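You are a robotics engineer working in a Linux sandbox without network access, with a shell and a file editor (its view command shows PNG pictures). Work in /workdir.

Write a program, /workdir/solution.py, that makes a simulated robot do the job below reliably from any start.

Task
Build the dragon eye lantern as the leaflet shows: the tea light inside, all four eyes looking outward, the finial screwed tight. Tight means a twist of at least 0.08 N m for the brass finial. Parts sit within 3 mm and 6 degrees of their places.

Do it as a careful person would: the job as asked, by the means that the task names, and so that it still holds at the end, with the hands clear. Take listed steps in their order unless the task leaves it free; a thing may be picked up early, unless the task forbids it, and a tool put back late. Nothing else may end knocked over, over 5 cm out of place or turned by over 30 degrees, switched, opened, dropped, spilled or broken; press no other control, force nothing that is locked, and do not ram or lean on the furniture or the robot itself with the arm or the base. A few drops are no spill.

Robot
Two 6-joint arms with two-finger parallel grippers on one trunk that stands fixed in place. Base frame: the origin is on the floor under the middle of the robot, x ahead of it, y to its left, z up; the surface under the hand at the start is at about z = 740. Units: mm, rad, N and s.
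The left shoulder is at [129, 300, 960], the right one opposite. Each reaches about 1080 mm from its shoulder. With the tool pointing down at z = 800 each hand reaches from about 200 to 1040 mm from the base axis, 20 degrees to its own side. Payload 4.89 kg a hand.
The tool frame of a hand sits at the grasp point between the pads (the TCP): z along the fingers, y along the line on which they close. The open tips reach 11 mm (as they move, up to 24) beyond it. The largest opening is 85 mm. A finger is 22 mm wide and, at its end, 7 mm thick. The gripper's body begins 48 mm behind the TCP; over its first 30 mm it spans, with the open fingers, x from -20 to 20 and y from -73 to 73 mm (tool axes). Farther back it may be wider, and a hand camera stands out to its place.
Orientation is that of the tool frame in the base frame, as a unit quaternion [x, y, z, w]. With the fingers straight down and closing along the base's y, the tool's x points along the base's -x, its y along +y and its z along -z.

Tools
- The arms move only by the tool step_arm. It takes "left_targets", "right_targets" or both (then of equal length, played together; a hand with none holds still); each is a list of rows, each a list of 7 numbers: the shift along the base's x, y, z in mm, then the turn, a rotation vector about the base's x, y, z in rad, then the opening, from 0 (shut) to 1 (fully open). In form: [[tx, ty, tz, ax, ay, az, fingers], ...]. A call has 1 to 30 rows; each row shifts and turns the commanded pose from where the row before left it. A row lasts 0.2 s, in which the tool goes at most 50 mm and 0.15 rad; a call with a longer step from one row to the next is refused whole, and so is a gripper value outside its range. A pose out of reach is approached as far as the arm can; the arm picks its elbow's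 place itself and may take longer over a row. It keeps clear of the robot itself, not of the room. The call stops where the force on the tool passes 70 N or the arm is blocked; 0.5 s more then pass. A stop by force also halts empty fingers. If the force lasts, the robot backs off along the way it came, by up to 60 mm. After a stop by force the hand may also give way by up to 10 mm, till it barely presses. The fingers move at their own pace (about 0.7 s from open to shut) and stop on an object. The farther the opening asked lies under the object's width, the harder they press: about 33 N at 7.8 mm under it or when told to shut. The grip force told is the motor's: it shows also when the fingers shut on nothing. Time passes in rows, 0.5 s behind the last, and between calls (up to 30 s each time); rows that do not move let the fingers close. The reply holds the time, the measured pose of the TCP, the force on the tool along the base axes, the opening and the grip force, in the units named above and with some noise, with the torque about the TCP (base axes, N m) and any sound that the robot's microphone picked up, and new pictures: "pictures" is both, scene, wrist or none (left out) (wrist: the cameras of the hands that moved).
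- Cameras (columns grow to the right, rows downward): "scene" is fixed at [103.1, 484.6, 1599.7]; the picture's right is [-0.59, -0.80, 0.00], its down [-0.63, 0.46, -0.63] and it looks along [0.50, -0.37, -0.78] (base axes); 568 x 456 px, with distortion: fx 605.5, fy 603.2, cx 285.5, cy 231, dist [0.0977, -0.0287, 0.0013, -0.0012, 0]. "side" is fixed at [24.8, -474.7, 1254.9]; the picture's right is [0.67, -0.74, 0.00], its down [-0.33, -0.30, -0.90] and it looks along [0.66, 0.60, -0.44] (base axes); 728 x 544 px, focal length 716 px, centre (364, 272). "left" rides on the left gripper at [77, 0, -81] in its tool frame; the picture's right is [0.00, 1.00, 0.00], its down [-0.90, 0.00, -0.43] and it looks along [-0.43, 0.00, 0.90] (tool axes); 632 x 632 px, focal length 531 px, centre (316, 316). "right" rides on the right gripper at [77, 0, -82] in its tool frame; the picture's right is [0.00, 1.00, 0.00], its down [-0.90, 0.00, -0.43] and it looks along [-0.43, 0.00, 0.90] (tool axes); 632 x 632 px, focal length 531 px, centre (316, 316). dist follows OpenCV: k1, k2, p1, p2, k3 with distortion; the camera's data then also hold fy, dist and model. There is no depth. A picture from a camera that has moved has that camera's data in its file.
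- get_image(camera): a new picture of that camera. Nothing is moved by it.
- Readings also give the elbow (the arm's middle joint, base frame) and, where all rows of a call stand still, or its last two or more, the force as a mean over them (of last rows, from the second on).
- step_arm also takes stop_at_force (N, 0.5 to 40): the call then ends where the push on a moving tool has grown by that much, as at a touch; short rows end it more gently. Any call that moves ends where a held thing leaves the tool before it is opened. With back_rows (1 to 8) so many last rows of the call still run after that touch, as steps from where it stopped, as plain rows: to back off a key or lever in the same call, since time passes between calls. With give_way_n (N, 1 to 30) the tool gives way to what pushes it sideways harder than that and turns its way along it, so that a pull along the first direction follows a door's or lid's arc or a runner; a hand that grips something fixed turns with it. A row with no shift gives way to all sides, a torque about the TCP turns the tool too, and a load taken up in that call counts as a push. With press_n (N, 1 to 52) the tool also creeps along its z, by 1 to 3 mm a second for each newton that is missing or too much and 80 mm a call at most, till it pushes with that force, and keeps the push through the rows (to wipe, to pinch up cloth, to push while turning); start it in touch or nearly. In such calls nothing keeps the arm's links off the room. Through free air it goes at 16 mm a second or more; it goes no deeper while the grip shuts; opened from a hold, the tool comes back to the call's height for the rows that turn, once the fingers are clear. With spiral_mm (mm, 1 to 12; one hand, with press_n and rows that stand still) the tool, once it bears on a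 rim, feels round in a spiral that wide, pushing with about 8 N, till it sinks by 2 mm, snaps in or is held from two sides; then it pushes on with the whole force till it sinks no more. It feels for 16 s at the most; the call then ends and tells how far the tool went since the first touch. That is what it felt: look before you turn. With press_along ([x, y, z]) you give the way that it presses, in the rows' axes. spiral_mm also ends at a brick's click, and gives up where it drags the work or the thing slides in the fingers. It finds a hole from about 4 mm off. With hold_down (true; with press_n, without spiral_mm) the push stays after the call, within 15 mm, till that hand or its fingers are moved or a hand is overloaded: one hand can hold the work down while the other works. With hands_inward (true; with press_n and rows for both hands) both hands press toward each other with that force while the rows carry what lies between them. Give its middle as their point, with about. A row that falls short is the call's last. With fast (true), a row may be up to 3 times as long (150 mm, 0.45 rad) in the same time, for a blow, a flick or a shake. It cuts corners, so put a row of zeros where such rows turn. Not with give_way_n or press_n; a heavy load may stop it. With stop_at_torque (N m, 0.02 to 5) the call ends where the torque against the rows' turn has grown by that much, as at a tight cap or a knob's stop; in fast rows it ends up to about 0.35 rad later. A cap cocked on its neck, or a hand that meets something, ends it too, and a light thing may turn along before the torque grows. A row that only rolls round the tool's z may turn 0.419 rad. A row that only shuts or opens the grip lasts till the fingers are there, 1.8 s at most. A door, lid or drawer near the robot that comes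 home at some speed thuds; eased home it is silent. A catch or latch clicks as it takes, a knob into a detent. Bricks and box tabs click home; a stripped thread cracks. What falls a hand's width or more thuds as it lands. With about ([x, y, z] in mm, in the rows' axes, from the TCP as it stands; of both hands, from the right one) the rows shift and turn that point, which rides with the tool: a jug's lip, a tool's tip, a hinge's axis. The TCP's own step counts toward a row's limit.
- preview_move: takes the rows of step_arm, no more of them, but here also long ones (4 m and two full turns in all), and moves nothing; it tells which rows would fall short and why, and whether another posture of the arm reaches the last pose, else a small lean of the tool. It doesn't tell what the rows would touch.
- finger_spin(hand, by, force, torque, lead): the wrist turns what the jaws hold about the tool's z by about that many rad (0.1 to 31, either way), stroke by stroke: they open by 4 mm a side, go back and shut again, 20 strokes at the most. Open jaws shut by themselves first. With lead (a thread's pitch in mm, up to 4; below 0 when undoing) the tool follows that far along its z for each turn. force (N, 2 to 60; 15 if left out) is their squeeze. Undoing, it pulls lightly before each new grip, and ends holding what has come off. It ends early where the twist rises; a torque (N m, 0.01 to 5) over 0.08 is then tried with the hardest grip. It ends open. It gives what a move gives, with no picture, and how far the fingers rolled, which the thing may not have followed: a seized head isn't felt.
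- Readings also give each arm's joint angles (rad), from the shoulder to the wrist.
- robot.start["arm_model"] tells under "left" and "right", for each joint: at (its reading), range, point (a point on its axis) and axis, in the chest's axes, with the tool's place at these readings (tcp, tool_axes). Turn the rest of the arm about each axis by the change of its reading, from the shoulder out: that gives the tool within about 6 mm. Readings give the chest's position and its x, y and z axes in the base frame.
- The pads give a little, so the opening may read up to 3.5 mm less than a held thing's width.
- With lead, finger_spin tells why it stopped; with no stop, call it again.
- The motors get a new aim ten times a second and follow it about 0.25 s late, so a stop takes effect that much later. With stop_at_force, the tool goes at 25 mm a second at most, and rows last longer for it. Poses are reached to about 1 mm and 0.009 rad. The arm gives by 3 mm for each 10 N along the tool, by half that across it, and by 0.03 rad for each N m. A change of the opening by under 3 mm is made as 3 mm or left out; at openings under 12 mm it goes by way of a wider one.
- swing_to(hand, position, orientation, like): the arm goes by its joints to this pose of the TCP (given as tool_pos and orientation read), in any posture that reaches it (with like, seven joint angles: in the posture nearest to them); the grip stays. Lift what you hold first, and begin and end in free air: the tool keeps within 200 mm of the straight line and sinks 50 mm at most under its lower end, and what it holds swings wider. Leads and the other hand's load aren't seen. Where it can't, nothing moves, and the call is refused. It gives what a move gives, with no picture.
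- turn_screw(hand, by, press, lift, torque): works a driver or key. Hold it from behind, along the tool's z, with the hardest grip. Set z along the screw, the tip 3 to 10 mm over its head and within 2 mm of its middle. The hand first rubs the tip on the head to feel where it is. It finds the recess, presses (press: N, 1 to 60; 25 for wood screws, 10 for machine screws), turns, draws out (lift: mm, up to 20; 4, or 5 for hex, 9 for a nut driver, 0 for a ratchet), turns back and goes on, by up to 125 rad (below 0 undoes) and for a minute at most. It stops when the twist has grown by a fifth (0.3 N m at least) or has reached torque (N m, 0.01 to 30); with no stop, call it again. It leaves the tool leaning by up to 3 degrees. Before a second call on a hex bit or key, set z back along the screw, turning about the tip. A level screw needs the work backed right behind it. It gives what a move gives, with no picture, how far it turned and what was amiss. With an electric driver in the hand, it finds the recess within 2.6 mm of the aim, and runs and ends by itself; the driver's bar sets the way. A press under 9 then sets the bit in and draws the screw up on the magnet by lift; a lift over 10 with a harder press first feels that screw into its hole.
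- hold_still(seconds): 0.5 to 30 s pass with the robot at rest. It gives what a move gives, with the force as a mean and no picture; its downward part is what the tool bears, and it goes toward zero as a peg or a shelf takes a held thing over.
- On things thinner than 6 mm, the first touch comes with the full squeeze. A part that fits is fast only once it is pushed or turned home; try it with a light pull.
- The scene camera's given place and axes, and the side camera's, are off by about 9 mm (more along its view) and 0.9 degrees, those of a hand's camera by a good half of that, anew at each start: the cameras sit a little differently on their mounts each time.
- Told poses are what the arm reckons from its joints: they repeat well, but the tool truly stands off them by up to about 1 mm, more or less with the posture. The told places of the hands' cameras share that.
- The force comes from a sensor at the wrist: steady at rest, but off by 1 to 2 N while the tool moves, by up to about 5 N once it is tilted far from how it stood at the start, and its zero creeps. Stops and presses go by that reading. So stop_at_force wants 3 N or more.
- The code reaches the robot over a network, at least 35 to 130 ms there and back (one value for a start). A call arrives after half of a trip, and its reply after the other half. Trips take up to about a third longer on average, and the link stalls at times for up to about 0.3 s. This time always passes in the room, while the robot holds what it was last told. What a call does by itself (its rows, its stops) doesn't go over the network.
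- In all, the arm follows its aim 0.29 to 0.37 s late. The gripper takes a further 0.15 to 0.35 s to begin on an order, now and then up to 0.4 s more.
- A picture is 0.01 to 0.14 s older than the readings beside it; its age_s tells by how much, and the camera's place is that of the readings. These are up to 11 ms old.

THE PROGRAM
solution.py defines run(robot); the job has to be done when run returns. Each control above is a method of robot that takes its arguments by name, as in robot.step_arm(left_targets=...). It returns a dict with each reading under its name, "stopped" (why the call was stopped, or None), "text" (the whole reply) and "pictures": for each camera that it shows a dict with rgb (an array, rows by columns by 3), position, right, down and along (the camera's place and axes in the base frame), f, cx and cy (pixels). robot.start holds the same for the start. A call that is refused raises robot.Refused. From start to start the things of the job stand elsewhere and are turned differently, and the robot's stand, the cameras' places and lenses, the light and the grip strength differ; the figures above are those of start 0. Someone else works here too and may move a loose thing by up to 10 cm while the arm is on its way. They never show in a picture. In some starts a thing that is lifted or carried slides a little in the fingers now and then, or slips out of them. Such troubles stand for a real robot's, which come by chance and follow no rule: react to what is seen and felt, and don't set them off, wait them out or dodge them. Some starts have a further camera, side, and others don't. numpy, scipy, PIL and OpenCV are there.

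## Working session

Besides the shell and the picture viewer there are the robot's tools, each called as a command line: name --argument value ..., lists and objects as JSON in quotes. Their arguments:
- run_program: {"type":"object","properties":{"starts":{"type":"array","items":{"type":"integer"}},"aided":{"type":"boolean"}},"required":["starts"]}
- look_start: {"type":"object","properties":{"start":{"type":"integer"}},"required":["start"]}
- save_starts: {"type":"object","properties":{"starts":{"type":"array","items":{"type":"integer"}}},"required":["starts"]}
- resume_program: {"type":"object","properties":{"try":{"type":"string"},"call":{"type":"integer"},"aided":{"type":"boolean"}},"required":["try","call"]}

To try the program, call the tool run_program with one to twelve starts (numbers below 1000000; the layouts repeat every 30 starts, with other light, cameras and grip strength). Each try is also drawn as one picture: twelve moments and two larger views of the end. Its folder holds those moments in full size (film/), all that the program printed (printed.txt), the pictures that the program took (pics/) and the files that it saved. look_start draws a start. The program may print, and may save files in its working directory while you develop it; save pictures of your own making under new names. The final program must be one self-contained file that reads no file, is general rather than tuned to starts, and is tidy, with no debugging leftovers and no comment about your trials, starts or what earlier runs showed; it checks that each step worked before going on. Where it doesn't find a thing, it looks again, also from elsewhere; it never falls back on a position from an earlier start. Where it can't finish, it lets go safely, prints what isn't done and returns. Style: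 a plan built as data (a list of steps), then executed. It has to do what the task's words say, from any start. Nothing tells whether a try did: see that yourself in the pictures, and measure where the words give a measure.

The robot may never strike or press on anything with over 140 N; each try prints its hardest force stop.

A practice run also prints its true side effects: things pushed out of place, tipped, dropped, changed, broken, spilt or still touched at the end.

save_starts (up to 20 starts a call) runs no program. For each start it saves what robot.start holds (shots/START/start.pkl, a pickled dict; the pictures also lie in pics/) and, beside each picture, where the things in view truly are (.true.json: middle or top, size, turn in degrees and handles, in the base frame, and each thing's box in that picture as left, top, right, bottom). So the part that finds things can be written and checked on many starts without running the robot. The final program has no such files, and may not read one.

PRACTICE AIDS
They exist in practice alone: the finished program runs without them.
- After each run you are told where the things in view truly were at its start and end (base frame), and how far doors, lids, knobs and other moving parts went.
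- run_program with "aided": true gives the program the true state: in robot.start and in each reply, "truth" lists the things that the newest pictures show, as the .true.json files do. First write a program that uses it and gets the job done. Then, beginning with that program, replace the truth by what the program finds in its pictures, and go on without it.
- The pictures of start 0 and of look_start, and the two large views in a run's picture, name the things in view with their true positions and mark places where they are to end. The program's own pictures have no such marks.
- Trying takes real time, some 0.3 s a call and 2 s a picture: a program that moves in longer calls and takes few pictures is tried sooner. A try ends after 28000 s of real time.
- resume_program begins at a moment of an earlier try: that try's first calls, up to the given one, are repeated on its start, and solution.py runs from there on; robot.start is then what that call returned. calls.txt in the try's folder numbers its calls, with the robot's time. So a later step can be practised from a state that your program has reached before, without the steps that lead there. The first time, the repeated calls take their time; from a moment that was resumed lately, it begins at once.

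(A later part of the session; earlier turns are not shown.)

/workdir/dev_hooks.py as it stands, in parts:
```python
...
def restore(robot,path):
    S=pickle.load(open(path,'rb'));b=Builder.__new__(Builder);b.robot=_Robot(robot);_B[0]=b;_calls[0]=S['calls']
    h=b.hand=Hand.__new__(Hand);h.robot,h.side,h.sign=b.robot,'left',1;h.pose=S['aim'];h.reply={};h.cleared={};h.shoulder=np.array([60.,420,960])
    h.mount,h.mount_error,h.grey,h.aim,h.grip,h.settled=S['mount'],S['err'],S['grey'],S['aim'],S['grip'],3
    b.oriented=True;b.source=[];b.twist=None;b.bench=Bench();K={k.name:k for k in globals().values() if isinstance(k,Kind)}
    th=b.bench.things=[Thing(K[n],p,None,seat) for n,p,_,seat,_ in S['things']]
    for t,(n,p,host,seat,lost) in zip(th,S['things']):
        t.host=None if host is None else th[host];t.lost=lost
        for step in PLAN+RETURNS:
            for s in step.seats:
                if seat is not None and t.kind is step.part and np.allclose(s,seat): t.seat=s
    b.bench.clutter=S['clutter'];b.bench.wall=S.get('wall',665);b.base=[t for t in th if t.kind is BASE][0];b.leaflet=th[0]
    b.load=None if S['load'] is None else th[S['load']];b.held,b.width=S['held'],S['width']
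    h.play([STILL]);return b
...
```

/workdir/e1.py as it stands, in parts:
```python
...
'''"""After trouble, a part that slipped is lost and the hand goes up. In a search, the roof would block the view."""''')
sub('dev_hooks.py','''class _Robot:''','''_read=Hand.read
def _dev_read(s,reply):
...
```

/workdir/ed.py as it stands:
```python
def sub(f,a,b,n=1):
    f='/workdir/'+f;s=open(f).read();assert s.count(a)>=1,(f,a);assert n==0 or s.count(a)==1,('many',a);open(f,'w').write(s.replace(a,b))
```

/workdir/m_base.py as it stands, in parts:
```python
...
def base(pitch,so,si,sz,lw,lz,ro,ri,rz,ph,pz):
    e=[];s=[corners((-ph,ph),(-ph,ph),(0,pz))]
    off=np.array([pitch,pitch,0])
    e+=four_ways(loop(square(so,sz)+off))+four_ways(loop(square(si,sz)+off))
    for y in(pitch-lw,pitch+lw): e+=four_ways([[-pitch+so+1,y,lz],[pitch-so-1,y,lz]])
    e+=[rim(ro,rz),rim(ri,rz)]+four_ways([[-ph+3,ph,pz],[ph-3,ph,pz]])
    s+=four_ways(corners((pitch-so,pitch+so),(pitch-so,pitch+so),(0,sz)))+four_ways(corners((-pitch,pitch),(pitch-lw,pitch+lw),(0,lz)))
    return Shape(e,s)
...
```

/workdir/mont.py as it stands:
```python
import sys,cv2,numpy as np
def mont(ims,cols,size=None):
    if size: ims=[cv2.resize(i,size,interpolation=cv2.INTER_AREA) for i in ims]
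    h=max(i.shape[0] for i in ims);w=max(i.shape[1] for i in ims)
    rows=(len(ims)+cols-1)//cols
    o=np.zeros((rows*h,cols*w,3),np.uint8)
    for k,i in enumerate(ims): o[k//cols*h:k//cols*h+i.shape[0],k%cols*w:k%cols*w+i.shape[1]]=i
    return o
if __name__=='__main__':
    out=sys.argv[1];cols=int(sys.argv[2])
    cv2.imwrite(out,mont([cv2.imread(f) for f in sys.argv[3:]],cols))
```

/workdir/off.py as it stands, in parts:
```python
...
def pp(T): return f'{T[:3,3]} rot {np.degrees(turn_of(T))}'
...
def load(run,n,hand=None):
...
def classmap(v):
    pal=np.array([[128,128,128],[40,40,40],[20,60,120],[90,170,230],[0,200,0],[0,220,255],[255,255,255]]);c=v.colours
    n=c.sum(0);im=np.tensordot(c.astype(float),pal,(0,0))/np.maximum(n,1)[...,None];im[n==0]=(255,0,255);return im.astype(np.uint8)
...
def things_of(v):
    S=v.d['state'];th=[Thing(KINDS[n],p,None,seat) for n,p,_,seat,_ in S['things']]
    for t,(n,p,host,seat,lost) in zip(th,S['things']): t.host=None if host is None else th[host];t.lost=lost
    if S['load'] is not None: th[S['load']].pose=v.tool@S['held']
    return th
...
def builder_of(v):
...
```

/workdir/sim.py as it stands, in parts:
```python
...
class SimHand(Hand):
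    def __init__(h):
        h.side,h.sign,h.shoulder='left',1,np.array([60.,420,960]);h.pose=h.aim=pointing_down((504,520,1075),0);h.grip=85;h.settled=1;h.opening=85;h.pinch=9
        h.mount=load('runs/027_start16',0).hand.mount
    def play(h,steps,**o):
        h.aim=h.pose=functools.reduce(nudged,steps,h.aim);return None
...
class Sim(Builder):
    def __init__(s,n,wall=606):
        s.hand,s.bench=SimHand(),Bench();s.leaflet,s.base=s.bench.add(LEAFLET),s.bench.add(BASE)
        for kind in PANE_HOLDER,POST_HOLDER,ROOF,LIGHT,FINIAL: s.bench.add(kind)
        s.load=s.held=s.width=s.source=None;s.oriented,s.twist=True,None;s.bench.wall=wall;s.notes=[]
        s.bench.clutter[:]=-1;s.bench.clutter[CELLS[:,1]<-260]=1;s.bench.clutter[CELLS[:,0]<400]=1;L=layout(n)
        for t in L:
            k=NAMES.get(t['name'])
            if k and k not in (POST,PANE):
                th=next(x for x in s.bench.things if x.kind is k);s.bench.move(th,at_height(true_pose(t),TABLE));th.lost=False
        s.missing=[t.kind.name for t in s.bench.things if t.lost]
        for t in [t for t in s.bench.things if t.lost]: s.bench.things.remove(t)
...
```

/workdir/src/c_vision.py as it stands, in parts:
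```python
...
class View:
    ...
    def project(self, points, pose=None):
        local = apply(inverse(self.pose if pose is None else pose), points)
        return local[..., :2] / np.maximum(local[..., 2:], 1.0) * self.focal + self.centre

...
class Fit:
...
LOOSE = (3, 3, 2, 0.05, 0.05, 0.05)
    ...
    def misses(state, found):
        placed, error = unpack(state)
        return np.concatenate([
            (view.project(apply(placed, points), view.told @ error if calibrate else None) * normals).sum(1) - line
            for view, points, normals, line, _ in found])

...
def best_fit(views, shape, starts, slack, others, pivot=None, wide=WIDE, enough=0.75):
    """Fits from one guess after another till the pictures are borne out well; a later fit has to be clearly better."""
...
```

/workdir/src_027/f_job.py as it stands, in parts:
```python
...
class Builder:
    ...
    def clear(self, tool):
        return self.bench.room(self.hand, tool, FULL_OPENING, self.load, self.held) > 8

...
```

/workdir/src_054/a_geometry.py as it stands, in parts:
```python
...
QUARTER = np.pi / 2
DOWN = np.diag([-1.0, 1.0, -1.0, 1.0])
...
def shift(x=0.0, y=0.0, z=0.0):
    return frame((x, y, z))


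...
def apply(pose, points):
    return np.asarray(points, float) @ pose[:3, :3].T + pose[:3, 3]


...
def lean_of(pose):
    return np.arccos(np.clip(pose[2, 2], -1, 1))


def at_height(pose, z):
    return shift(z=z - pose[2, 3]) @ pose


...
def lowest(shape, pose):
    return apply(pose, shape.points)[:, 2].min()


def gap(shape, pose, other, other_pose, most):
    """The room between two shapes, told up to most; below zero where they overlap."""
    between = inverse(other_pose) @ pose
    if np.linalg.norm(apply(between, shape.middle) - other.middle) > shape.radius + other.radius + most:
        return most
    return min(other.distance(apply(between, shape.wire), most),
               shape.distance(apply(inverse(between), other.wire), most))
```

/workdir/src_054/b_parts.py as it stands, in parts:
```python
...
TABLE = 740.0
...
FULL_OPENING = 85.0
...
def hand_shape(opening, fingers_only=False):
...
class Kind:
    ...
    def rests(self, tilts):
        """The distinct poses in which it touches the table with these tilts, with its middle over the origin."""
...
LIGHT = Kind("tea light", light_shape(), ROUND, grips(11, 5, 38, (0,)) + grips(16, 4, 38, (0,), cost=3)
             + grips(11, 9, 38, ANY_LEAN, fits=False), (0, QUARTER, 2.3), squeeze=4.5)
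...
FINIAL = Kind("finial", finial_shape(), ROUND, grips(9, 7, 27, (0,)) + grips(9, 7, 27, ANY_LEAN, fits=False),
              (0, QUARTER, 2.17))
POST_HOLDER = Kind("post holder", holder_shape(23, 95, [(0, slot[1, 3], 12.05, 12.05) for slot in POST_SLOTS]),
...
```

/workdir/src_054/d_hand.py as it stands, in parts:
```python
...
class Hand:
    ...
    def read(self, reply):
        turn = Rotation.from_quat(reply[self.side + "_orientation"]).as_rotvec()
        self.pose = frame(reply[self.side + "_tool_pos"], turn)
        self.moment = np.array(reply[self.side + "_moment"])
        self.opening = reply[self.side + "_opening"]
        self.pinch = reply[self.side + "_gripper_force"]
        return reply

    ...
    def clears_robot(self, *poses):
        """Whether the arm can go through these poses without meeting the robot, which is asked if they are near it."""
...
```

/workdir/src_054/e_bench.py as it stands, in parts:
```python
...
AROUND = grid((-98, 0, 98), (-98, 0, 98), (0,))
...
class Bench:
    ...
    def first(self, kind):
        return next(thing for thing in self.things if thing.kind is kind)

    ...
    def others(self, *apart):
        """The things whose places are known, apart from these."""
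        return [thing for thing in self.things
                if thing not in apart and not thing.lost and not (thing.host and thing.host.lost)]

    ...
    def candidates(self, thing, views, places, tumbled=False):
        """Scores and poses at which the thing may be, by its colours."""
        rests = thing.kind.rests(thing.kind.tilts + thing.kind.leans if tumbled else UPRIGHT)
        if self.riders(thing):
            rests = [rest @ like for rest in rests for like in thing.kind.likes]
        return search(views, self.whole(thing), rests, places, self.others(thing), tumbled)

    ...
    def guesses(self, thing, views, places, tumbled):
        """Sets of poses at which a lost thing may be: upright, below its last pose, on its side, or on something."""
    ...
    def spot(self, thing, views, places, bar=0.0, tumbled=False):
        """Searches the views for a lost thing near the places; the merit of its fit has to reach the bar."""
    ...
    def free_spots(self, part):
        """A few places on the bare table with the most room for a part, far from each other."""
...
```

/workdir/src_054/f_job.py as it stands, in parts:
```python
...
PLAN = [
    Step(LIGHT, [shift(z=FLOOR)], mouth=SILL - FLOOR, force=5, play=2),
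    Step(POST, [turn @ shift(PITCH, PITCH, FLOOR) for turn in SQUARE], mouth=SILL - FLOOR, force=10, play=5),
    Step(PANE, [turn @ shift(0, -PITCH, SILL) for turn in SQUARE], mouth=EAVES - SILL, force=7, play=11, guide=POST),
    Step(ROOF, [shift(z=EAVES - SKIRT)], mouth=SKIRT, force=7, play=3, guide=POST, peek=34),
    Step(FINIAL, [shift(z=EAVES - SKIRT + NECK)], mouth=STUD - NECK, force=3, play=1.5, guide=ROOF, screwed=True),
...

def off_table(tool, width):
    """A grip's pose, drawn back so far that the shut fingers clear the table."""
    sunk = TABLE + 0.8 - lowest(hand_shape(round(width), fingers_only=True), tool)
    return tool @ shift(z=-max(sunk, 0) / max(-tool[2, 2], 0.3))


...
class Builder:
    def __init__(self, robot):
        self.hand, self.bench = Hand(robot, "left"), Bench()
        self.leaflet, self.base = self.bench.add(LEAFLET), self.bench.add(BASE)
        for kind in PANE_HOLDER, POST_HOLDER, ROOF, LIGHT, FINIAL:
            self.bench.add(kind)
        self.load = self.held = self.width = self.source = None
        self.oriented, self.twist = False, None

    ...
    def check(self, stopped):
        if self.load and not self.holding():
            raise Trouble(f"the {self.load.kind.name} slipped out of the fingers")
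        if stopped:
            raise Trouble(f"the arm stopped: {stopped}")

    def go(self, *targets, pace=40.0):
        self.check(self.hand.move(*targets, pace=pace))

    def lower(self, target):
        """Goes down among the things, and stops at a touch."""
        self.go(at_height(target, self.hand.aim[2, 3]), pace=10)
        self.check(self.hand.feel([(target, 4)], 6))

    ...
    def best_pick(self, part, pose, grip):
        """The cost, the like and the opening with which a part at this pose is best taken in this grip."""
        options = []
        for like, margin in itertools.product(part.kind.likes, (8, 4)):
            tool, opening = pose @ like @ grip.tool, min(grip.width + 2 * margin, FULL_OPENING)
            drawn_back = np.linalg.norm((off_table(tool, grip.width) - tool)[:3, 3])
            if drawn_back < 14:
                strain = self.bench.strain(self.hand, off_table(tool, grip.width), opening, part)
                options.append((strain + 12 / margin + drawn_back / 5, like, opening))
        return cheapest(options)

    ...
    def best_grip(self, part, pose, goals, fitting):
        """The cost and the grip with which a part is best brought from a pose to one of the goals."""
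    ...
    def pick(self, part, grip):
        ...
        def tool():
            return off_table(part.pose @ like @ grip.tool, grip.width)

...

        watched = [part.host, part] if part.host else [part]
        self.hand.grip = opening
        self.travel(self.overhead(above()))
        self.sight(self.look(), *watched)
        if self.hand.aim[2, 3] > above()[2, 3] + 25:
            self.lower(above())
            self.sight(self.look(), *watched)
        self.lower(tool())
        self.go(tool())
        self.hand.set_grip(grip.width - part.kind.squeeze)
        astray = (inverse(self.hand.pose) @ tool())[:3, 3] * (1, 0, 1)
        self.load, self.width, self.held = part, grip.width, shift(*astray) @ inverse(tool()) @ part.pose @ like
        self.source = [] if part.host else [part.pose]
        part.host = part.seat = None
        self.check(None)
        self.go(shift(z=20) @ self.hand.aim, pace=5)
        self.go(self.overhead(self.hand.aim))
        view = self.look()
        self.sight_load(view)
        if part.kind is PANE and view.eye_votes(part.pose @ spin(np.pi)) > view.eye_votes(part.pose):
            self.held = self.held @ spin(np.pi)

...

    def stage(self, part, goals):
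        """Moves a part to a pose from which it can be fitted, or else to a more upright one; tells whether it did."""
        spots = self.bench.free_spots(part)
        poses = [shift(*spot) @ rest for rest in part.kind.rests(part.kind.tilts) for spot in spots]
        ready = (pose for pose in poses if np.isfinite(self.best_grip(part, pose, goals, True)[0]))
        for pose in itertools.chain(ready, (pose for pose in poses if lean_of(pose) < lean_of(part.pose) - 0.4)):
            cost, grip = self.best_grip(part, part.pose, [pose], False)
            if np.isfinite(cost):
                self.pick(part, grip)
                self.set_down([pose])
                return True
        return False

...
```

```bash
cd /workdir && R=runs/056_start113; n=$(grep -n "DROP" $R/log.txt | head -1 | cut -d: -f1); sed -n "$n,$((n+16))p" $R/log.txt | cut -c1-190; echo ======; R=runs/056_start117; n=$(grep -n "DROP finial" $R/log.txt | cut -d: -f1); sed -n "$n,$((n+62))p" $R/log.txt | grep -v preview | cut -c1-200
```

```text
DROP tea light at 0.51 [647.4   80.14 869.33] rot [ -0.17  -0.   -42.71]
  grip 48 call 38 t=112.1 p=[647.4  80.2 899.4] F=[-0.2 -0.8  0. ] M=[ 0.06 -0.03 -0.02] w=47.7 gf=0.1 stop=None []
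  grip 33.5 call 40 t=115.1 p=[647.4  80.2 899.4] F=[ 0.4 -0.6  0.3] M=[ 0.04  0.04 -0.01] w=33.6 gf=0.0 stop=None []
TROUBLE the tea light slipped out of the fingers n174 e0.86 t0.84 c0.81
  grip 46 call 42 t=118.2 p=[647.4  80.2 899.4] F=[-0.1 -0.4  0. ] M=[ 0.01 -0.02 -0.02] w=45.6 gf=0.1 stop=None []
FIND tea light
  look 14 call 45 t=121.9 at [573.3   80.63 994.68] rot [ 0.17 -0.24 -0.07]
  look 15 call 47 t=125.4 at [ 659.76  111.46 1029.76] rot [-15.11  21.92  67.65]
  look 16 call 49 t=130.5 at [ 659.3    50.43 1029.66] rot [ 15.31  22.   -67.5 ]
    seated tea light False None
    candidates tea light ['1.24 [603.  12. 740.] 0', '1.16 [603.  12. 740.] 0', '0.00 [510. 106. 740.] 0', '0.00 [601. 106. 740.] 0']
    candidates tea light ['2.24 [594.   9. 762.] 90', '2.17 [593.  10. 765.] 92', '2.16 [593.  10. 766.] 92', '2.01 [593.   9. 765.] 123']
    candidates tea light ['2.03 [593.  10. 767.] 88', '1.94 [593.  11. 774.] 121', '1.76 [594.  10. 775.] 126', '1.64 [612.  19. 765.] 76']
    candidates tea light ['0.38 [596.  21. 819.] 129', '0.07 [732. -26. 839.] 138', '0.06 [665. -19. 829.] 87', '0.05 [698. 209. 829.] 138']
    candidates tea light ['0.09 [606.  37. 875.] 102', '0.07 [607.  37. 873.] 90', '0.06 [712. 202. 883.] 95', '0.03 [714. 149. 862.] 77']
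    fit tea light n178 e0.69 t0.68 c0.93 [ 0.   -0.01 -0.04] [-0.04  0.07 -0.04]
    spot tea light True n178 e0.69 t0.68 c0.93 [593.77   8.35 760.58] rot [58.71 91.34 88.9 ]
======
DROP finial at 0.00 [595.28 164.77 867.72] rot [-0.14  0.07 45.39]
  grip 37 call 342 t=682.6 p=[595.2 164.4 894.3] F=[-0.4  0.6 -0.2] M=[-0.11 -0.07  0.  ] w=36.8 gf=0.1 stop=None ['heard: thud']
  grip 18.0 call 344 t=685.6 p=[595.2 164.4 894.2] F=[-0.4  0.3 -0.2] M=[-0.07 -0.07  0.01] w=17.9 gf=0.0 stop=None []
TROUBLE the finial slipped out of the fingers n120 e0.91 t0.88 c0.65
  grip 35 call 346 t=688.6 p=[595.2 164.4 894.2] F=[-0.2  0.5 -0.2] M=[-0.1  -0.04  0.01] w=34.8 gf=0.1 stop=None []
FIND finial
  look 77 call 349 t=692.3 at [521.48 163.74 994.18] rot [ 0.16 -0.12  0.04]
  look 78 call 351 t=695.9 at [ 607.85  195.33 1029.68] rot [-14.78  22.15  67.71]
  MOVE off [-0.15 -2.03 -0.7 ] [-0.31  0.07 -0.18] call 352 t=701.0 p=[ 607.   131.6 1029.3] F=[-0.3  0.5 -0.8] M=[-0.06  0.01  0.01] w=34.8 gf=0.0 stop=None []
  look 79 call 353 t=701.0 at [ 606.72  131.99 1029.75] rot [ 14.78  22.01 -67.8 ]
    seated finial False None
    candidates finial ['0.90 [696.  54. 740.] 0', '0.00 [451.  21. 740.] 0', '0.00 [451. 119. 740.] 0', '0.00 [451. 217. 740.] 0']
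    candidates finial ['1.39 [704.  48. 754.] 134', '1.32 [702.  52. 761.] 133', '1.22 [705.  48. 741.] 81', '1.18 [704.  46. 749.] 132']
    candidates finial ['1.13 [681.  55. 775.] 98', '1.07 [692.  74. 778.] 85', '1.06 [698.  55. 776.] 133', '1.01 [695.  52. 778.] 131']
    candidates finial ['0.95 [690.  68. 813.] 134', '0.82 [685.  84. 820.] 99', '0.82 [668.  70. 826.] 98', '0.79 [686.  86. 824.] 93']
    candidates finial ['0.49 [659.  86. 857.] 85', '0.47 [659.  82. 860.] 93', '0.43 [676.  95. 865.] 115', '0.33 [675.  82. 869.] 127']
    fit finial n98 e0.71 t0.74 c0.75 [0.1  0.12 0.02] [-0.19 -0.19  0.62]
    spot finial True n98 e0.71 t0.74 c0.75 [703.8   47.13 751.44] rot [  45.87 -100.09  -96.38]
== call 353 t=701.0 cpu=202
PICK finial [703.8   47.13 751.44] rot [  45.87 -100.09  -96.38] grip [16.8   0.   20.76] rot [ 0. 55.  0.]
  look 80 call 355 t=730.7 at [690.89  74.83 894.1 ] rot [-40.67 -24.06 -29.76]
    fit finial n133 e0.42 t0.41 c0.85 [1.32 1.19 0.13] [ 0.23  0.22 -1.26]
  look 81 call 358 t=737.4 at [693.65  75.61 809.45] rot [-40.89 -23.7  -30.7 ]
    fit finial n132 e0.47 t0.49 c0.83 [-0.07  0.37 -1.65] [-0.17  0.01  1.15]
  grip 18.0 call 362 t=745.1 p=[692.2  77.6 773.9] F=[-1.5 -0.1  3.8] M=[ 0.08 -0.08  0.02] w=18.5 gf=1.1 stop=row 2 : the held thing left the tool []
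TROUBLE the finial slipped out of the fingers n132 e0.47 t0.49 c0.83
  grip 35 call 363 t=746.9 p=[692.3  77.7 773.8] F=[-0.6  0.1  1.5] M=[ 0.14 -0.08  0.05] w=34.8 gf=0.0 stop=None []
FIND finial
  look 82 call 366 t=753.5 at [619.86  57.93 995.45] rot [-0.01 -0.1  -0.17]
  look 83 call 368 t=757.0 at [ 705.69   88.92 1029.81] rot [-14.96  22.17  67.57]
  look 84 call 370 t=762.1 at [ 705.51   27.75 1030.31] rot [ 15.15  22.25 -67.54]
    seated finial False None
    candidates finial ['1.99 [700.  53. 740.] 0', '0.00 [549.   9. 740.] 0', '0.00 [549.  12. 740.] 0', '0.00 [767. 100. 740.] 0']
    candidates finial ['2.33 [704.  46. 754.] 129', '2.31 [696.  43. 748.] 93', '2.23 [705.  63. 742.] 77', '2.19 [703.  46. 748.] 128']
    candidates finial ['1.88 [705.  50. 770.] 133', '1.71 [708.  53. 769.] 124', '1.62 [707.  55. 767.] 116', '1.59 [688.  53. 764.] 90']
    candidates finial ['0.24 [697.  42. 840.] 93', '0.11 [706.  63. 837.] 94', '0.10 [696.  43. 839.] 92', '0.03 [709.  61. 834.] 91']
    candidates finial ['0.30 [703.  45. 860.] 92', '0.29 [707.  63. 861.] 93', '0.29 [688.  49. 861.] 99', '0.27 [710.  48. 856.] 91']
    fit finial n246 e0.76 t0.77 c0.80 [0.01 0.11 0.1 ] [-0.24  0.28  0.51]
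    spot finial True n246 e0.76 t0.77 c0.80 [707.12  49.63 759.73] rot [  70.94 -114.73  -59.31]
== call 370 t=762.1 cpu=226
PICK finial [707.12  49.63 759.73] rot [  70.94 -114.73  -59.31] grip [19.91  0.    2.2 ] rot [  0.   108.86   0.  ]
  look 85 call 372 t=790.2 at [696.42  56.31 894.24] rot [ -6.6  -13.22 -23.86]
    fit finial n123 e0.79 t0.80 c0.85 [0.61 0.65 0.07] [ 0.11  0.03 -0.13]
  look 86 call 375 t=796.9 at [697.6   57.03 804.69] rot [ -6.59 -13.19 -23.86]
    fit finial n141 e0.81 t0.79 c0.90 [-0.35 -0.34 -1.1 ] [-0.01 -0.25 -0.15]
  grip 18.0 call 379 t=803.4 p=[697.4  56.3 774.6] F=[-1.   0.6  1. ] M=[-0.03 -0.1   0.03] w=26.4 gf=19.1 stop=None []
  look 87 call 382 t=806.9 at [696.39  56.8  901.65] rot [ -6.63 -13.15 -24.37]
    load n138 e0.85 t0.90 c0.65 [0.71 0.21 0.07] [ 0.09 -0.02 -0.06] held [-7.99  0.48 18.42] rot [   0.02 -108.83    0.12]
SET DOWN
  feel 4N to 767.4 call 386 t=823.7 p=[631.4 213.4 774.9] F=[-0.5 -0.2  1.7] M=[ 0.02 -0.08  0.03] w=26.0 gf=23.6 stop=row 13 : touch []
  grip 35 call 387 t=825.3 p=[631.4 213.4 774.9] F=[-0.2  0.   1.4] M=[ 0.05 -0.04  0.02] w=35.6 gf=0.1 stop=None []
== call 389 t=828.6 cpu=229
PICK finial [630.  215.4 753.4] rot [ 69.28 -69.28  69.28] grip [10.07  0.   25.42] rot [ 0.   31.51  0.  ]
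  look 88 call 391 t=833.6 at [630.28 189.16 911.4 ] rot [ 45.57 -45.86  81.19]
    fit finial n0 e0.00 t0.00 c0.00 unseen [0. 0. 0.] [0. 0. 0.]
  look 89 call 394 t=840.2 at [630.81 189.25 819.52] rot [ 45.59 -45.86  81.21]
    fit finial n152 e0.87 t0.84 c0.92 [0.38 0.52 0.58] [0.97 0.12 0.05]
  feel 6N to 763.6 call 396 t=845.1 p=[630.4 189.8 772.2] F=[-1.8  1.8 -1. ] M=[ 0.02 -0.07 -0.2 ] w=43.6 gf=0.1 stop=row 15 : touch []
TROUBLE the arm stopped: stopped in row 15 (left hand): the force on the tool changed by as much as was asked; the commanded pose now lies on the row's line, as far along as the tool got n152 e0.87 t0
== call 397 t=849.1 cpu=230
PICK finial [630.38 215.92 753.98] rot [ 70.1  -69.88  68.77] grip [10.07  0.   25.42] rot [ 0.   31.51  0.  ]
  look 90 call 399 t=851.2 at [630.97 190.59 914.13] rot [ 46.53 -46.61  80.81]
    fit finial n0 e0.00 t0.00 c0.00 unseen [0. 0. 0.] [-0.  0. -0.]
```

```bash
cd /workdir && R=runs/056_start116; n=$(grep -n "DROP finial" $R/log.txt | cut -d: -f1); sed -n "$n,\$p" $R/log.txt | grep -v "preview\|candidates" | sed 's/  */ /g' | cut -c1-170 | awk '!/look/ || c++<200' | grep -v "1080\.\|1079\.\|1081\." | head -100
```

```text
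DROP finial at 0.00 [524.11 454.03 866.54] rot [-0.25 -0.11 19. ]
 grip 37 call 482 t=868.5 p=[523.8 454. 893.4] F=[ 0.2 0.1 -0.3] M=[0. 0.07 0.02] w=36.8 gf=0.1 stop=None ['heard: thud']
 grip 18.0 call 484 t=871.4 p=[523.8 454. 893.4] F=[ 0.1 0. -0.3] M=[0.01 0.05 0.01] w=18.0 gf=0.1 stop=None []
TROUBLE the finial slipped out of the fingers n102 e0.93 t0.88 c0.72
 grip 35 call 486 t=874.2 p=[523.8 454. 893.4] F=[ 0.4 0.1 -0.1] M=[0. 0.09 0.02] w=34.8 gf=0.0 stop=None []
FIND finial
 look 99 call 490 t=877.5 at [450.46 454.1 994.39] rot [0.23 0.29 0.03]
 look 100 call 492 t=881.0 at [ 536.76 423.12 1029.23] rot [ 15.19 22.19 -67.67]
 look 101 call 494 t=886.1 at [496.16 385.68 993.44] rot [ 0.09 -0. 68.59]
 seated finial False None
 fit finial n212 e0.61 t0.58 c0.91 [ 0. 0.01 -0.13] [-0.5 -0.17 0.25]
 spot finial True n212 e0.61 t0.58 c0.91 [561.7 386.6 758.06] rot [121.7 0.95 1.73]
== call 494 t=886.1 cpu=236
PICK finial [561.7 386.6 758.06] rot [121.7 0.95 1.73] grip [21.27 0. 9. ] rot [ 0. 90. 0.]
 look 102 call 502 t=915.2 at [537.2 365.65 891.57] rot [-10.16 -56.76 71.76]
 fit finial n96 e0.45 t0.44 c0.67 [-0.61 -0.56 -0.76] [-0.07 -0.35 0.56]
 look 103 call 505 t=921.5 at [535.55 364.51 811.72] rot [-10.5 -57.33 72.32]
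 fit finial n91 e0.70 t0.70 c0.59 [-0.08 0.4 0.2 ] [-0.75 -0.01 -0.05]
 grip 18.0 call 509 t=928.6 p=[536.2 365.6 772.6] F=[0. 2.5 1.1] M=[-0.28 0.17 -0.32] w=18.0 gf=0.1 stop=None []
TROUBLE the finial slipped out of the fingers n91 e0.70 t0.70 c0.59
 grip 35 call 510 t=930.2 p=[536.3 365.6 773. ] F=[0.9 2.8 2.4] M=[-0.24 0.08 -0.33] w=34.8 gf=0.0 stop=None []
FIND finial
 look 104 call 513 t=937.4 at [486.59 374.34 993.3 ] rot [-0.24 0.05 0.1 ]
 look 105 call 515 t=940.9 at [ 573.31 342.98 1029.16] rot [ 14.82 21.94 -67.45]
 look 106 call 517 t=945.9 at [533.1 305.86 993.64] rot [ 0.11 0.21 68.83]
 seated finial False None
 spot finial False n241 e0.41 t0.40 c0.24 BAD [560.3 386.73 756.79] rot [ 55.36 -129.91 75.35]
 look 107 call 519 t=970.0 at [ 449.41 400.17 1078.69] rot [-0.07 -0.31 0.03]
 look 108 call 521 t=972.7 at [ 680.36 399.95 1078.59] rot [ 0.01 0.28 -0.15]
 look 109 call 523 t=975.5 at [ 680.48 129.84 1078.99] rot [-0.07 0.06 -0.08]
 look 110 call 525 t=978.4 at [ 640.01 -110.13 1078.72] rot [ 0.26 0.04 -0.1 ]
 look 113 call 531 t=1000.4 at [489.23 384.3 993.63] rot [-0.16 -0.04 -0.01]
 look 114 call 533 t=1003.8 at [ 575.84 353.46 1029.38] rot [ 15.18 21.87 -67.52]
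 look 115 call 535 t=1008.9 at [535.43 315.81 993.1 ] rot [-0.02 -0.04 68.87]
 seated finial False None
 spot finial False n226 e0.37 t0.38 c0.22 BAD [560.3 386.73 756.79] rot [ 55.36 -129.91 75.35]
TROUBLE the finial is nowhere to be seen n226 e0.37 t0.38 c0.22 BAD
FIND finial
 look 116 call 538 t=1037.7 at [487.48 374.01 994.28] rot [ 0.2 -0. -0.09]
 look 117 call 540 t=1041.2 at [ 573.14 342.52 1029.25] rot [ 15.23 21.9 -67.62]
 look 118 call 542 t=1046.2 at [533.57 305.52 993.35] rot [ 0.03 -0.05 68.74]
 seated finial False None
 spot finial False n229 e0.38 t0.36 c0.24 BAD [560.3 386.73 756.79] rot [ 55.36 -129.91 75.35]
 look 119 call 544 t=1071.4 at [ 449.62 399.34 1078.82] rot [ 0.17 -0.11 -0.03]
 look 120 call 546 t=1074.0 at [ 679.86 399.33 1078.76] rot [ 0.14 -0.07 -0. ]
 look 121 call 548 t=1076.9 at [ 679.62 129.33 1078.62] rot [-0.11 0.03 0.04]
 look 125 call 556 t=1101.9 at [489.03 383.49 993.82] rot [-0.2 -0.18 -0.2 ]
 look 126 call 558 t=1105.3 at [ 574.91 352.45 1029.77] rot [ 14.93 22.07 -67.67]
 look 127 call 560 t=1110.4 at [535.03 315.29 994.24] rot [-0.22 0.07 68.82]
 seated finial False None
 spot finial False n251 e0.31 t0.33 c0.24 BAD [560.3 386.73 756.79] rot [ 55.36 -129.91 75.35]
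TROUBLE the finial is nowhere to be seen n251 e0.31 t0.33 c0.24 BAD
FIND finial
 look 128 call 563 t=1139.5 at [486.82 373.72 993.92] rot [-0.26 -0.04 0.26]
 look 129 call 565 t=1142.9 at [ 572.97 341.87 1030.11] rot [ 15.27 21.96 -67.53]
 look 130 call 567 t=1148.0 at [533.07 304.24 994.31] rot [ 0.06 0.09 68.75]
 seated finial False None
 spot finial False n206 e0.34 t0.35 c0.22 BAD [560.3 386.73 756.79] rot [ 55.36 -129.91 75.35]
 look 137 call 581 t=1208.9 at [489.23 382.79 994.15] rot [0.05 0.16 0.06]
 look 138 call 583 t=1212.3 at [ 575.79 351.5 1028.92] rot [ 14.85 22.01 -67.62]
 look 139 call 585 t=1217.4 at [535.66 314.04 992.67] rot [ 0.09 0.06 68.61]
 seated finial False None
 spot finial False n250 e0.32 t0.30 c0.23 BAD [560.3 386.73 756.79] rot [ 55.36 -129.91 75.35]
TROUBLE the finial is nowhere to be seen n250 e0.32 t0.30 c0.23 BAD
FIND finial
 look 140 call 588 t=1246.8 at [486.88 373.6 994.38] rot [-0.1 -0.01 0.08]
 look 141 call 590 t=1250.3 at [ 573. 341.9 1028.89] rot [ 15.07 22.14 -67.48]
 look 142 call 592 t=1255.4 at [533.12 304.61 992.48] rot [-0.08 0.13 68.84]
 seated finial False None
 fit finial n222 e0.55 t0.56 c0.88 [ 0.02 0.03 -0.14] [-0.13 0.09 -0.14]
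 spot finial True n222 e0.55 t0.56 c0.88 [560.66 386.21 758.29] rot [123.79 -3.27 5.01]
== call 592 t=1255.4 cpu=449
PICK finial [560.66 386.21 758.29] rot [123.79 -3.27 5.01] grip [19.91 0. 2.2 ] rot [ 0. 108.86 0. ]
 look 143 call 597 t=1284.0 at [537.81 375.66 892.07] rot [-22.74 -44.93 64.57]
 fit finial n123 e0.46 t0.47 c0.89 [-0.05 -0.28 -0.17] [-0.3 0. -0.02]
 look 144 call 600 t=1290.4 at [537.71 374.86 814.28] rot [-22.74 -44.94 64.57]
 fit finial n105 e0.51 t0.50 c0.63 [0.06 0.13 0.01] [-1.28 -0.18 0.18]
 feel 6N to 774.3 call 602 t=1295.1 p=[538.2 375.3 776.2] F=[1.2 1.3 2.2] M=[-0.19 0.23 -0.25] w=42.8 gf=0.0 stop=row 11 : touch []
TROUBLE the arm stopped: stopped in row 11 (left hand): the force on the tool changed by as much as was asked; the commanded pose now lies on the row's line, as far along
== call 603 t=1298.5 cpu=451
PICK finial [560.67 386.05 758.12] rot [122.22 -3.12 5.32] grip [19.91 0. 2.2 ] rot [ 0. 108.86 0. ]
 look 145 call 606 t=1301.7 at [537.74 376.16 892.96] rot [-23.53 -44.67 65.52]
 fit finial n121 e0.51 t0.51 c0.86 [ 0.06 -0.06 -0.13] [-0.11 -0.14 0.21]
 look 146 call 609 t=1308.0 at [538.17 376.33 814.66] rot [-24.07 -44.64 65.69]
 fit finial n105 e0.53 t0.52 c0.69 [ 0.35 0.06 -0.09] [-0.54 0.05 -0.11]
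 feel 6N to 774.3 call 611 t=1312.8 p=[538.4 376.4 775.9] F=[0.5 1.3 2.3] M=[-0.18 0.16 -0.24] w=42.8 gf=0.1 stop=row 11 : touch []
TROUBLE the arm stopped: stopped in row 11 (left hand): the force on the tool changed by as much as was asked; the commanded pose now lies on the row's line, as far along
== call 612 t=1316.1 cpu=453
PICK finial [561.07 386.05 757.9 ] rot [121.56 -3.02 5.49] grip [19.91 0. 2.2 ] rot [ 0. 108.86 0. ]
 look 147 call 614 t=1319.2 at [537.99 376.26 892.32] rot [-24.16 -43.96 65.4 ]
 fit finial n120 e0.49 t0.50 c0.83 [-0.33 -0.19 -0.27] [ 0.24 0.07 -0.08]
 look 148 call 617 t=1325.6 at [537.52 375.36 814.89] rot [-24.16 -44. 65.37]
 fit finial n104 e0.58 t0.57 c0.65 [0.04 0.32 0.18] [-0.76 0.04 -0.14]
 grip 18.0 call 621 t=1332.8 p=[538.2 376.2 775.2] F=[-0.1 1.2 2. ] M=[-0.16 0.18 -0.23] w=18.0 gf=0.4 stop=None []
TROUBLE the finial slipped out of the fingers n104 e0.58 t0.57 c0.65
 grip 35 call 622 t=1334.3 p=[538.2 376.2 775.2] F=[0.4 1.8 1. ] M=[-0.2 0.26 -0.26] w=35.2 gf=0.1 stop=None []
JUDGE light 0.5/-0/0, post 0.4/0/0, post 0.9/0/0, post 0.4/1/0, post 0.7/0/0, pane 1.1/0/0, pane 2.0/0/0, pane 1.1/0/0, pane 1.1/0/1, roof 0.5/0/0, inial 282.5/0/59 cpu=4
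```

```bash
cd /workdir && export OMP_NUM_THREADS=1 && python - <<'E'
exec(open('off.py').read())
ims=[]
for R,n in (('116',99),('116',100),('116',101),('116',103),('116',104),('117',89)):
    v=load('runs/056_start'+R,n);tr=[t for t in v.d['truth'] if t['name']=='brass finial']
    c=v.project(np.array([562,384,757.]) if R=='116' else np.array([630,200,753.])).astype(int).clip(100,532)
    im=(255*(v.image[...,::-1]/255)**.7).astype(np.uint8)[c[1]-100:c[1]+100,c[0]-100:c[0]+100]
    ims.append(cv2.resize(im,None,fx=2,fy=2,interpolation=cv2.INTER_CUBIC));print(R,n,tr)
cv2.imwrite('v/a.png',mont(ims,3))
v=load('runs/056_start117',89);T=at_height(v.tool,772.2);print('117 lowest of hand at the stop',lowest(hand_shape(43),T),'fingers',lowest(hand_shape(43,True),T),'camera z',(T@v.hand.mount)[2,3])
v=load('runs/056_start116',144);T=at_height(v.tool,776.2);print('116 lowest',lowest(hand_shape(43),T),lowest(hand_shape(43,True),T))
for t in things_of(v):
    g=gap(hand_shape(43),T,t.shape,t.pose,25)
    if g<25: print(t.kind.name,g,pp(t.pose))
print([t for t in v.d['truth'] if 'holder' in t['name']])
E
```

```text
116 99 [{'name': 'brass finial', 'centre': [561.0, 384.0, 757.0], 'size': [27.0, 27.0, 31.0], 'yaw': -25.0, 'tilt': 59, 'foot_top_z': [732.0, 781.0]}]
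116 100 [{'name': 'brass finial', 'centre': [561.0, 384.0, 757.0], 'size': [27.0, 27.0, 31.0], 'yaw': -25.0, 'tilt': 59, 'foot_top_z': [732.0, 781.0]}]
116 101 [{'name': 'brass finial', 'centre': [561.0, 384.0, 757.0], 'size': [27.0, 27.0, 31.0], 'yaw': -25.0, 'tilt': 59, 'foot_top_z': [732.0, 781.0]}]
116 103 [{'name': 'brass finial', 'centre': [561.0, 384.0, 757.0], 'size': [27.0, 27.0, 31.0], 'yaw': -25.0, 'tilt': 59, 'foot_top_z': [732.0, 781.0]}]
116 104 [{'name': 'brass finial', 'centre': [561.0, 384.0, 757.0], 'size': [27.0, 27.0, 31.0], 'yaw': -25.0, 'tilt': 59, 'foot_top_z': [732.0, 781.0]}]
117 89 [{'name': 'brass finial', 'centre': [630.0, 200.0, 753.0], 'size': [27.0, 27.0, 31.0], 'yaw': -180.0, 'tilt': 90, 'foot_top_z': [737.0, 770.0]}]
117 lowest of hand at the stop 728.2577742884802 fingers 750.9370638460414 camera z 749.1822683955813
116 lowest 738.5051883965053 738.5051883965053
pane holder 6.567084321973823 [613.65 333.27 739.83] rot [  0.     0.   -74.64]
finial 7.33732518918071 [560.61 385.92 758.11] rot [123.49  -3.28   5.  ]
[{'name': 'pane holder', 'centre': [612.0, 333.0, 753.0], 'size': [92.0, 200.0, 26.0], 'yaw': -75.0, 'tilt': 0, 'foot_top_z': [740.0, 766.0]}]
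```

View /workdir/v/a.png

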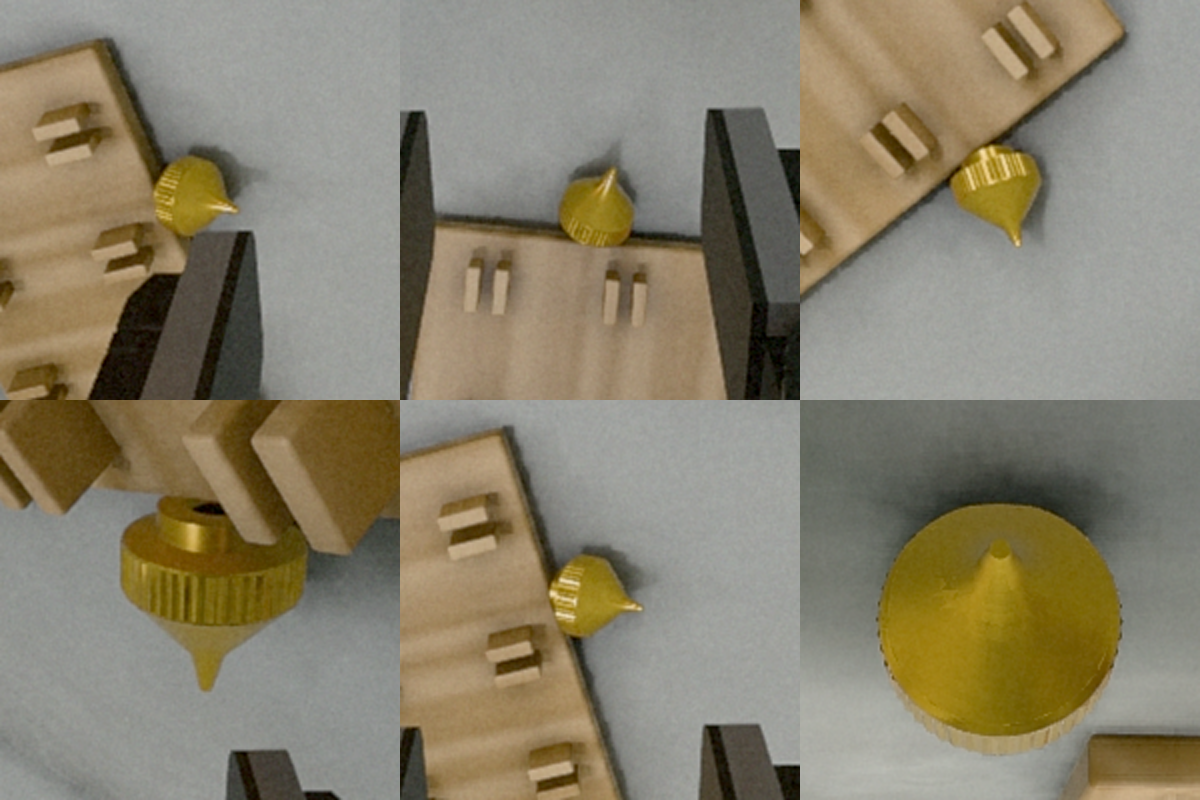

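```bash
cd /workdir && export OMP_NUM_THREADS=1 && cp -r src src_056 && python - <<'E'
from ed import sub
F='src/f_job.py'
sub(F,'''def off_table(tool, width):
    """A grip's pose, drawn back so far that the shut fingers clear the table."""
    sunk = TABLE + 0.8 - lowest(hand_shape(round(width), fingers_only=True), tool)
''','''def off_table(tool, *openings):
    """A grip's pose, drawn back so far that the hand clears the table at each of these openings."""
    sunk = TABLE + 0.8 - min(lowest(hand_shape(round(opening)), tool) for opening in openings)
''')
sub(F,'''            tool, opening = pose @ like @ grip.tool, min(grip.width + 2 * margin, FULL_OPENING)
            drawn_back = np.linalg.norm((off_table(tool, grip.width) - tool)[:3, 3])
            if drawn_back < 14:
                strain = self.bench.strain(self.hand, off_table(tool, grip.width), opening, part)
                options.append((strain + 12 / margin + drawn_back / 5, like, opening))
''','''            ideal, opening = pose @ like @ grip.tool, min(grip.width + 2 * margin, FULL_OPENING)
            tool = off_table(ideal, grip.width, opening)
            drawn_back = np.linalg.norm((tool - ideal)[:3, 3])
            if drawn_back < 14:
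                strain = self.bench.strain(self.hand, tool, opening, part)
                failures = sum(np.linalg.norm((tool - miss)[:3, 2:] * (50, 1)) < 12 for miss in self.misses)
                options.append((strain + 12 / margin + drawn_back / 5 + 8 * failures, like, opening))
''')
sub(F,'return off_table(part.pose @ like @ grip.tool, grip.width)','return off_table(part.pose @ like @ grip.tool, grip.width, opening)')
sub(F,'''        self.lower(tool())
        self.go(tool())
''','''        self.misses.append(tool())
        self.lower(tool())
        self.go(tool())
''')
sub(F,'''        self.check(None)
        self.go(shift(z=20) @ self.hand.aim, pace=5)
''','''        self.check(None)
        self.misses.clear()
        self.go(shift(z=20) @ self.hand.aim, pace=5)
''')
sub(F,'self.oriented, self.twist = False, None','self.oriented, self.twist, self.misses = False, None, []')
sub(F,'''        """The cost, the like and the opening with which a part at this pose is best taken in this grip."""
''','''        """The cost, the like and the opening with which a part at this pose is best taken in this grip.

        Coming in a way that has just missed costs more.
        """
''')
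s=open(F).read();a=s.index('    def stage');b=s.index('            cost, grip = self.best_grip(part, part.pose, [pose], False)')
sub(F,s[a:b],'''    def stage(self, part, goals):
        """Moves a part to where it can be fitted from, else stands it up, else to where it can be; tells if it did."""
        def more_upright(than):
            return [pose for pose in poses if lean_of(pose) < lean_of(than) - 0.4]

        spots = self.bench.free_spots(part)
        poses = [shift(*spot) @ rest for rest in part.kind.rests(part.kind.tilts) for spot in spots]
        ready = (pose for pose in poses if np.isfinite(self.best_grip(part, pose, goals, True)[0]))
        roomy = (pose for pose in poses if np.isfinite(self.best_grip(part, pose, more_upright(pose), False)[0]))
        for pose in itertools.chain(ready, more_upright(part.pose), roomy):
''')
sub('src/b_parts.py','              (0, QUARTER, 2.17))','              (0, QUARTER, 2.17), leans=(0.9,))')
sub('dev_hooks.py','b.source=[];','b.source=[];b.misses=[];')
sub('off.py','b=Builder.__new__(Builder);','b=Builder.__new__(Builder);b.misses=[];')
sub('off.py',"h.side,h.sign,h.shoulder='left',1,","h.clears_robot=lambda *p:True;h.side,h.sign,h.shoulder='left',1,")
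sub('sim.py','s.notes=[]','s.notes=[];s.misses=[]')
sub('sim.py','    def play(h,steps','    def clears_robot(h,*p): return True\n    def play(h,steps')
E
awk 'length>120' src/*.py; cat > t_plan.py <<'E'
exec(open('off.py').read())
# 116: the search again
for n0 in (99,104,116):
    R='runs/056_start116';v=load(R,n0);vs=[v]+[load(R,n0+k,v.hand) for k in (1,2)];b=builder_of(v);t=b.bench.first(FINIAL);t.host=t.seat=None
    ok=b.bench.spot(t,vs,AROUND+t.middle*(1,1,0),1.45,True);print('116',n0,ok,t.middle,np.degrees(lean_of(t.pose)),flush=True)
# 113 and 117: planning
for R,n,k in (('runs/056_start113',17,LIGHT),('runs/056_start117',89,FINIAL)):
    b=builder_of(load(R,n));t=b.bench.first(k);t0=time.time()
    class Done(Exception): pass
    def pick(part,grip):
        c,like,op=b.best_pick(part,part.pose,grip);T=off_table(part.pose@like@grip.tool,grip.width,op);print(' pick',pp(T@DOWN),'lean',np.degrees(lean_of(T@DOWN)),'lowest',lowest(hand_shape(round(op)),T))
    def set_down(g): print(' set down',pp(g[0]),np.degrees(lean_of(g[0])));t.pose=g[0]
    b.pick,b.set_down=pick,set_down
    step=[s for s in PLAN if s.part is k][0];goals=[b.base.pose@s for s in step.seats]
    for _ in range(4):
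        if np.isfinite(b.best_grip(t,t.pose,goals,True)[0]): print(R,'ready');break
        print(R,b.stage(t,goals),f'{time.time()-t0:.0f}s',flush=True)
E
timeout 560 python t_plan.py
```

```text
116 99 True [562.13 373.51 749.97] 121.69810321225131
116 104 False [560.9  373.5  748.94] 120.66990377542827
116 116 True [561.16 384.13 755.71] 56.74386565614713
 pick [612.49  11.69 777.05] rot [12.49 25.58 29.42] lean 28.147166697976214 lowest 744.0538610070921
 set down [560.  541.5 759. ] rot [90.  0.  0.] 90.0
runs/056_start113 True 6s
 pick [560.   515.91 767.95] rot [ 45.57  45.57 -81.38] lean 58.48732126780472 lowest 747.5721146319881
 set down [540. 230. 740.] rot [0. 0. 0.] 0.0
runs/056_start113 True 7s
runs/056_start113 ready
 pick [630.   189.98 763.47] rot [ 45.57  45.57 -81.38] lean 58.48732126780472 lowest 742.1982437421581
 set down [630. 200. 740.] rot [0. 0. 0.] 0.0
runs/056_start117 True 0s
runs/056_start117 ready
```

```bash
cd /workdir && export OMP_NUM_THREADS=1 && cat > t_116.py <<'E'
exec(open('off.py').read())
def fs(f): return f'n{f.samples} e{f.edges:.2f} t{f.telling:.2f} f{f.flanks:.2f} c{f.colours:.2f} merit {f.merit:.2f} at {apply(f.pose,FINIAL.shape.middle)} lean {np.degrees(lean_of(f.pose)):.0f}'
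R='runs/056_start116';v=load(R,116);vs=[v]+[load(R,116+k,v.hand) for k in (1,2)];b=builder_of(v);t=b.bench.first(FINIAL);t.host=t.seat=None
b.bench.spot(t,vs,AROUND+t.middle*(1,1,0),1.45,True);TRUE=t.pose.copy();ims=[]
for n0 in (99,104):
    v=load(R,n0);vs=[v]+[load(R,n0+k,v.hand) for k in (1,2)];b=builder_of(v);t=b.bench.first(FINIAL);t.host=t.seat=None
    f=best_fit(vs,t.shape,[TRUE],np.multiply(LOOSE,2),b.bench.others(t));print(n0,'from truth',fs(f))
    print([f'{s:.2f}/{np.degrees(lean_of(p)):.0f}/{apply(p,t.shape.middle).round()}' for s,p in b.bench.candidates(t,vs,AROUND+t.middle*(1,1,0),True)])
    for starts,slack in b.bench.guesses(t,vs,AROUND+t.middle*(1,1,0),True):
        if starts: print('   ',len(starts),fs(best_fit(vs,t.shape,starts,np.multiply(slack,2),b.bench.others(t))),flush=True)
    for w in vs:
        c=w.project(apply(TRUE,t.shape.middle)).astype(int);ims.append(cv2.resize(classmap(w)[c[1]-50:c[1]+50,c[0]-50:c[0]+50],None,fx=3,fy=3,interpolation=cv2.INTER_NEAREST))
cv2.imwrite('v/a.png',mont(ims,3))
E
timeout 560 python t_116.py
```

```text
99 from truth n160 e0.79 t0.72 f0.58 c0.90 merit 1.79 at [561.6  384.37 756.63] lean 59
['2.35/86/[564. 384. 750.]', '2.32/88/[563. 384. 751.]', '2.30/89/[564. 385. 750.]', '2.26/47/[563. 383. 756.]', '2.23/78/[567. 376. 751.]', '2.21/81/[563. 376. 757.]', '2.16/82/[557. 377. 755.]', '2.15/51/[565. 382. 752.]', '2.12/90/[557. 378. 753.]', '2.04/89/[558. 375. 755.]']
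    1 n120 e0.48 t0.46 f0.31 c0.83 merit 1.20 at [562.35 378.45 755.42] lean 0
    9 n122 e0.22 t0.21 f0.00 c0.00 merit 0.21 at [523.9  454.17 755.7 ] lean 0
    10 n173 e0.54 t0.52 f0.33 c0.92 merit 1.31 at [562.66 384.45 753.48] lean 89
    49 n212 e0.61 t0.59 f0.43 c0.91 merit 1.48 at [562.05 373.56 749.98] lean 122
    10 n229 e0.42 t0.42 f0.20 c0.85 merit 1.04 at [556.22 380.4  760.01] lean 128
    10 n209 e0.39 t0.39 f0.08 c0.21 merit 0.58 at [536.46 362.2  816.26] lean 91
    7 n244 e0.36 t0.41 f0.06 c0.18 merit 0.53 at [532.45 359.92 859.63] lean 48
104 from truth n173 e0.82 t0.80 f0.57 c0.93 merit 1.85 at [561.18 384.05 755.92] lean 59
['2.53/83/[561. 384. 750.]', '2.51/83/[561. 385. 752.]', '2.37/90/[561. 382. 758.]', '2.36/53/[557. 382. 758.]', '2.36/100/[562. 376. 747.]', '2.33/88/[563. 375. 751.]', '2.20/101/[556. 383. 751.]', '2.20/45/[561. 376. 753.]', '2.15/121/[561. 376. 751.]', '2.14/83/[556. 379. 750.]']
    1 n109 e0.49 t0.46 f0.28 c0.82 merit 1.17 at [561.58 378.18 755.41] lean 0
    9 n216 e0.52 t0.51 f0.34 c0.87 merit 1.29 at [561.55 373.08 749.57] lean 121
    10 n181 e0.52 t0.50 f0.32 c0.86 merit 1.26 at [561.66 385.19 753.45] lean 81
    49 n216 e0.56 t0.55 f0.26 c0.84 merit 1.24 at [561.38 384.42 753.39] lean 90
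    10 n219 e0.49 t0.49 f0.26 c0.87 merit 1.19 at [560.49 381.88 759.85] lean 90
    10 n284 e0.32 t0.33 f0.05 c0.26 merit 0.50 at [547.95 352.51 811.21] lean 124
    9 n241 e0.41 t0.40 f0.04 c0.24 merit 0.56 at [540.17 325.66 854.97] lean 118
```

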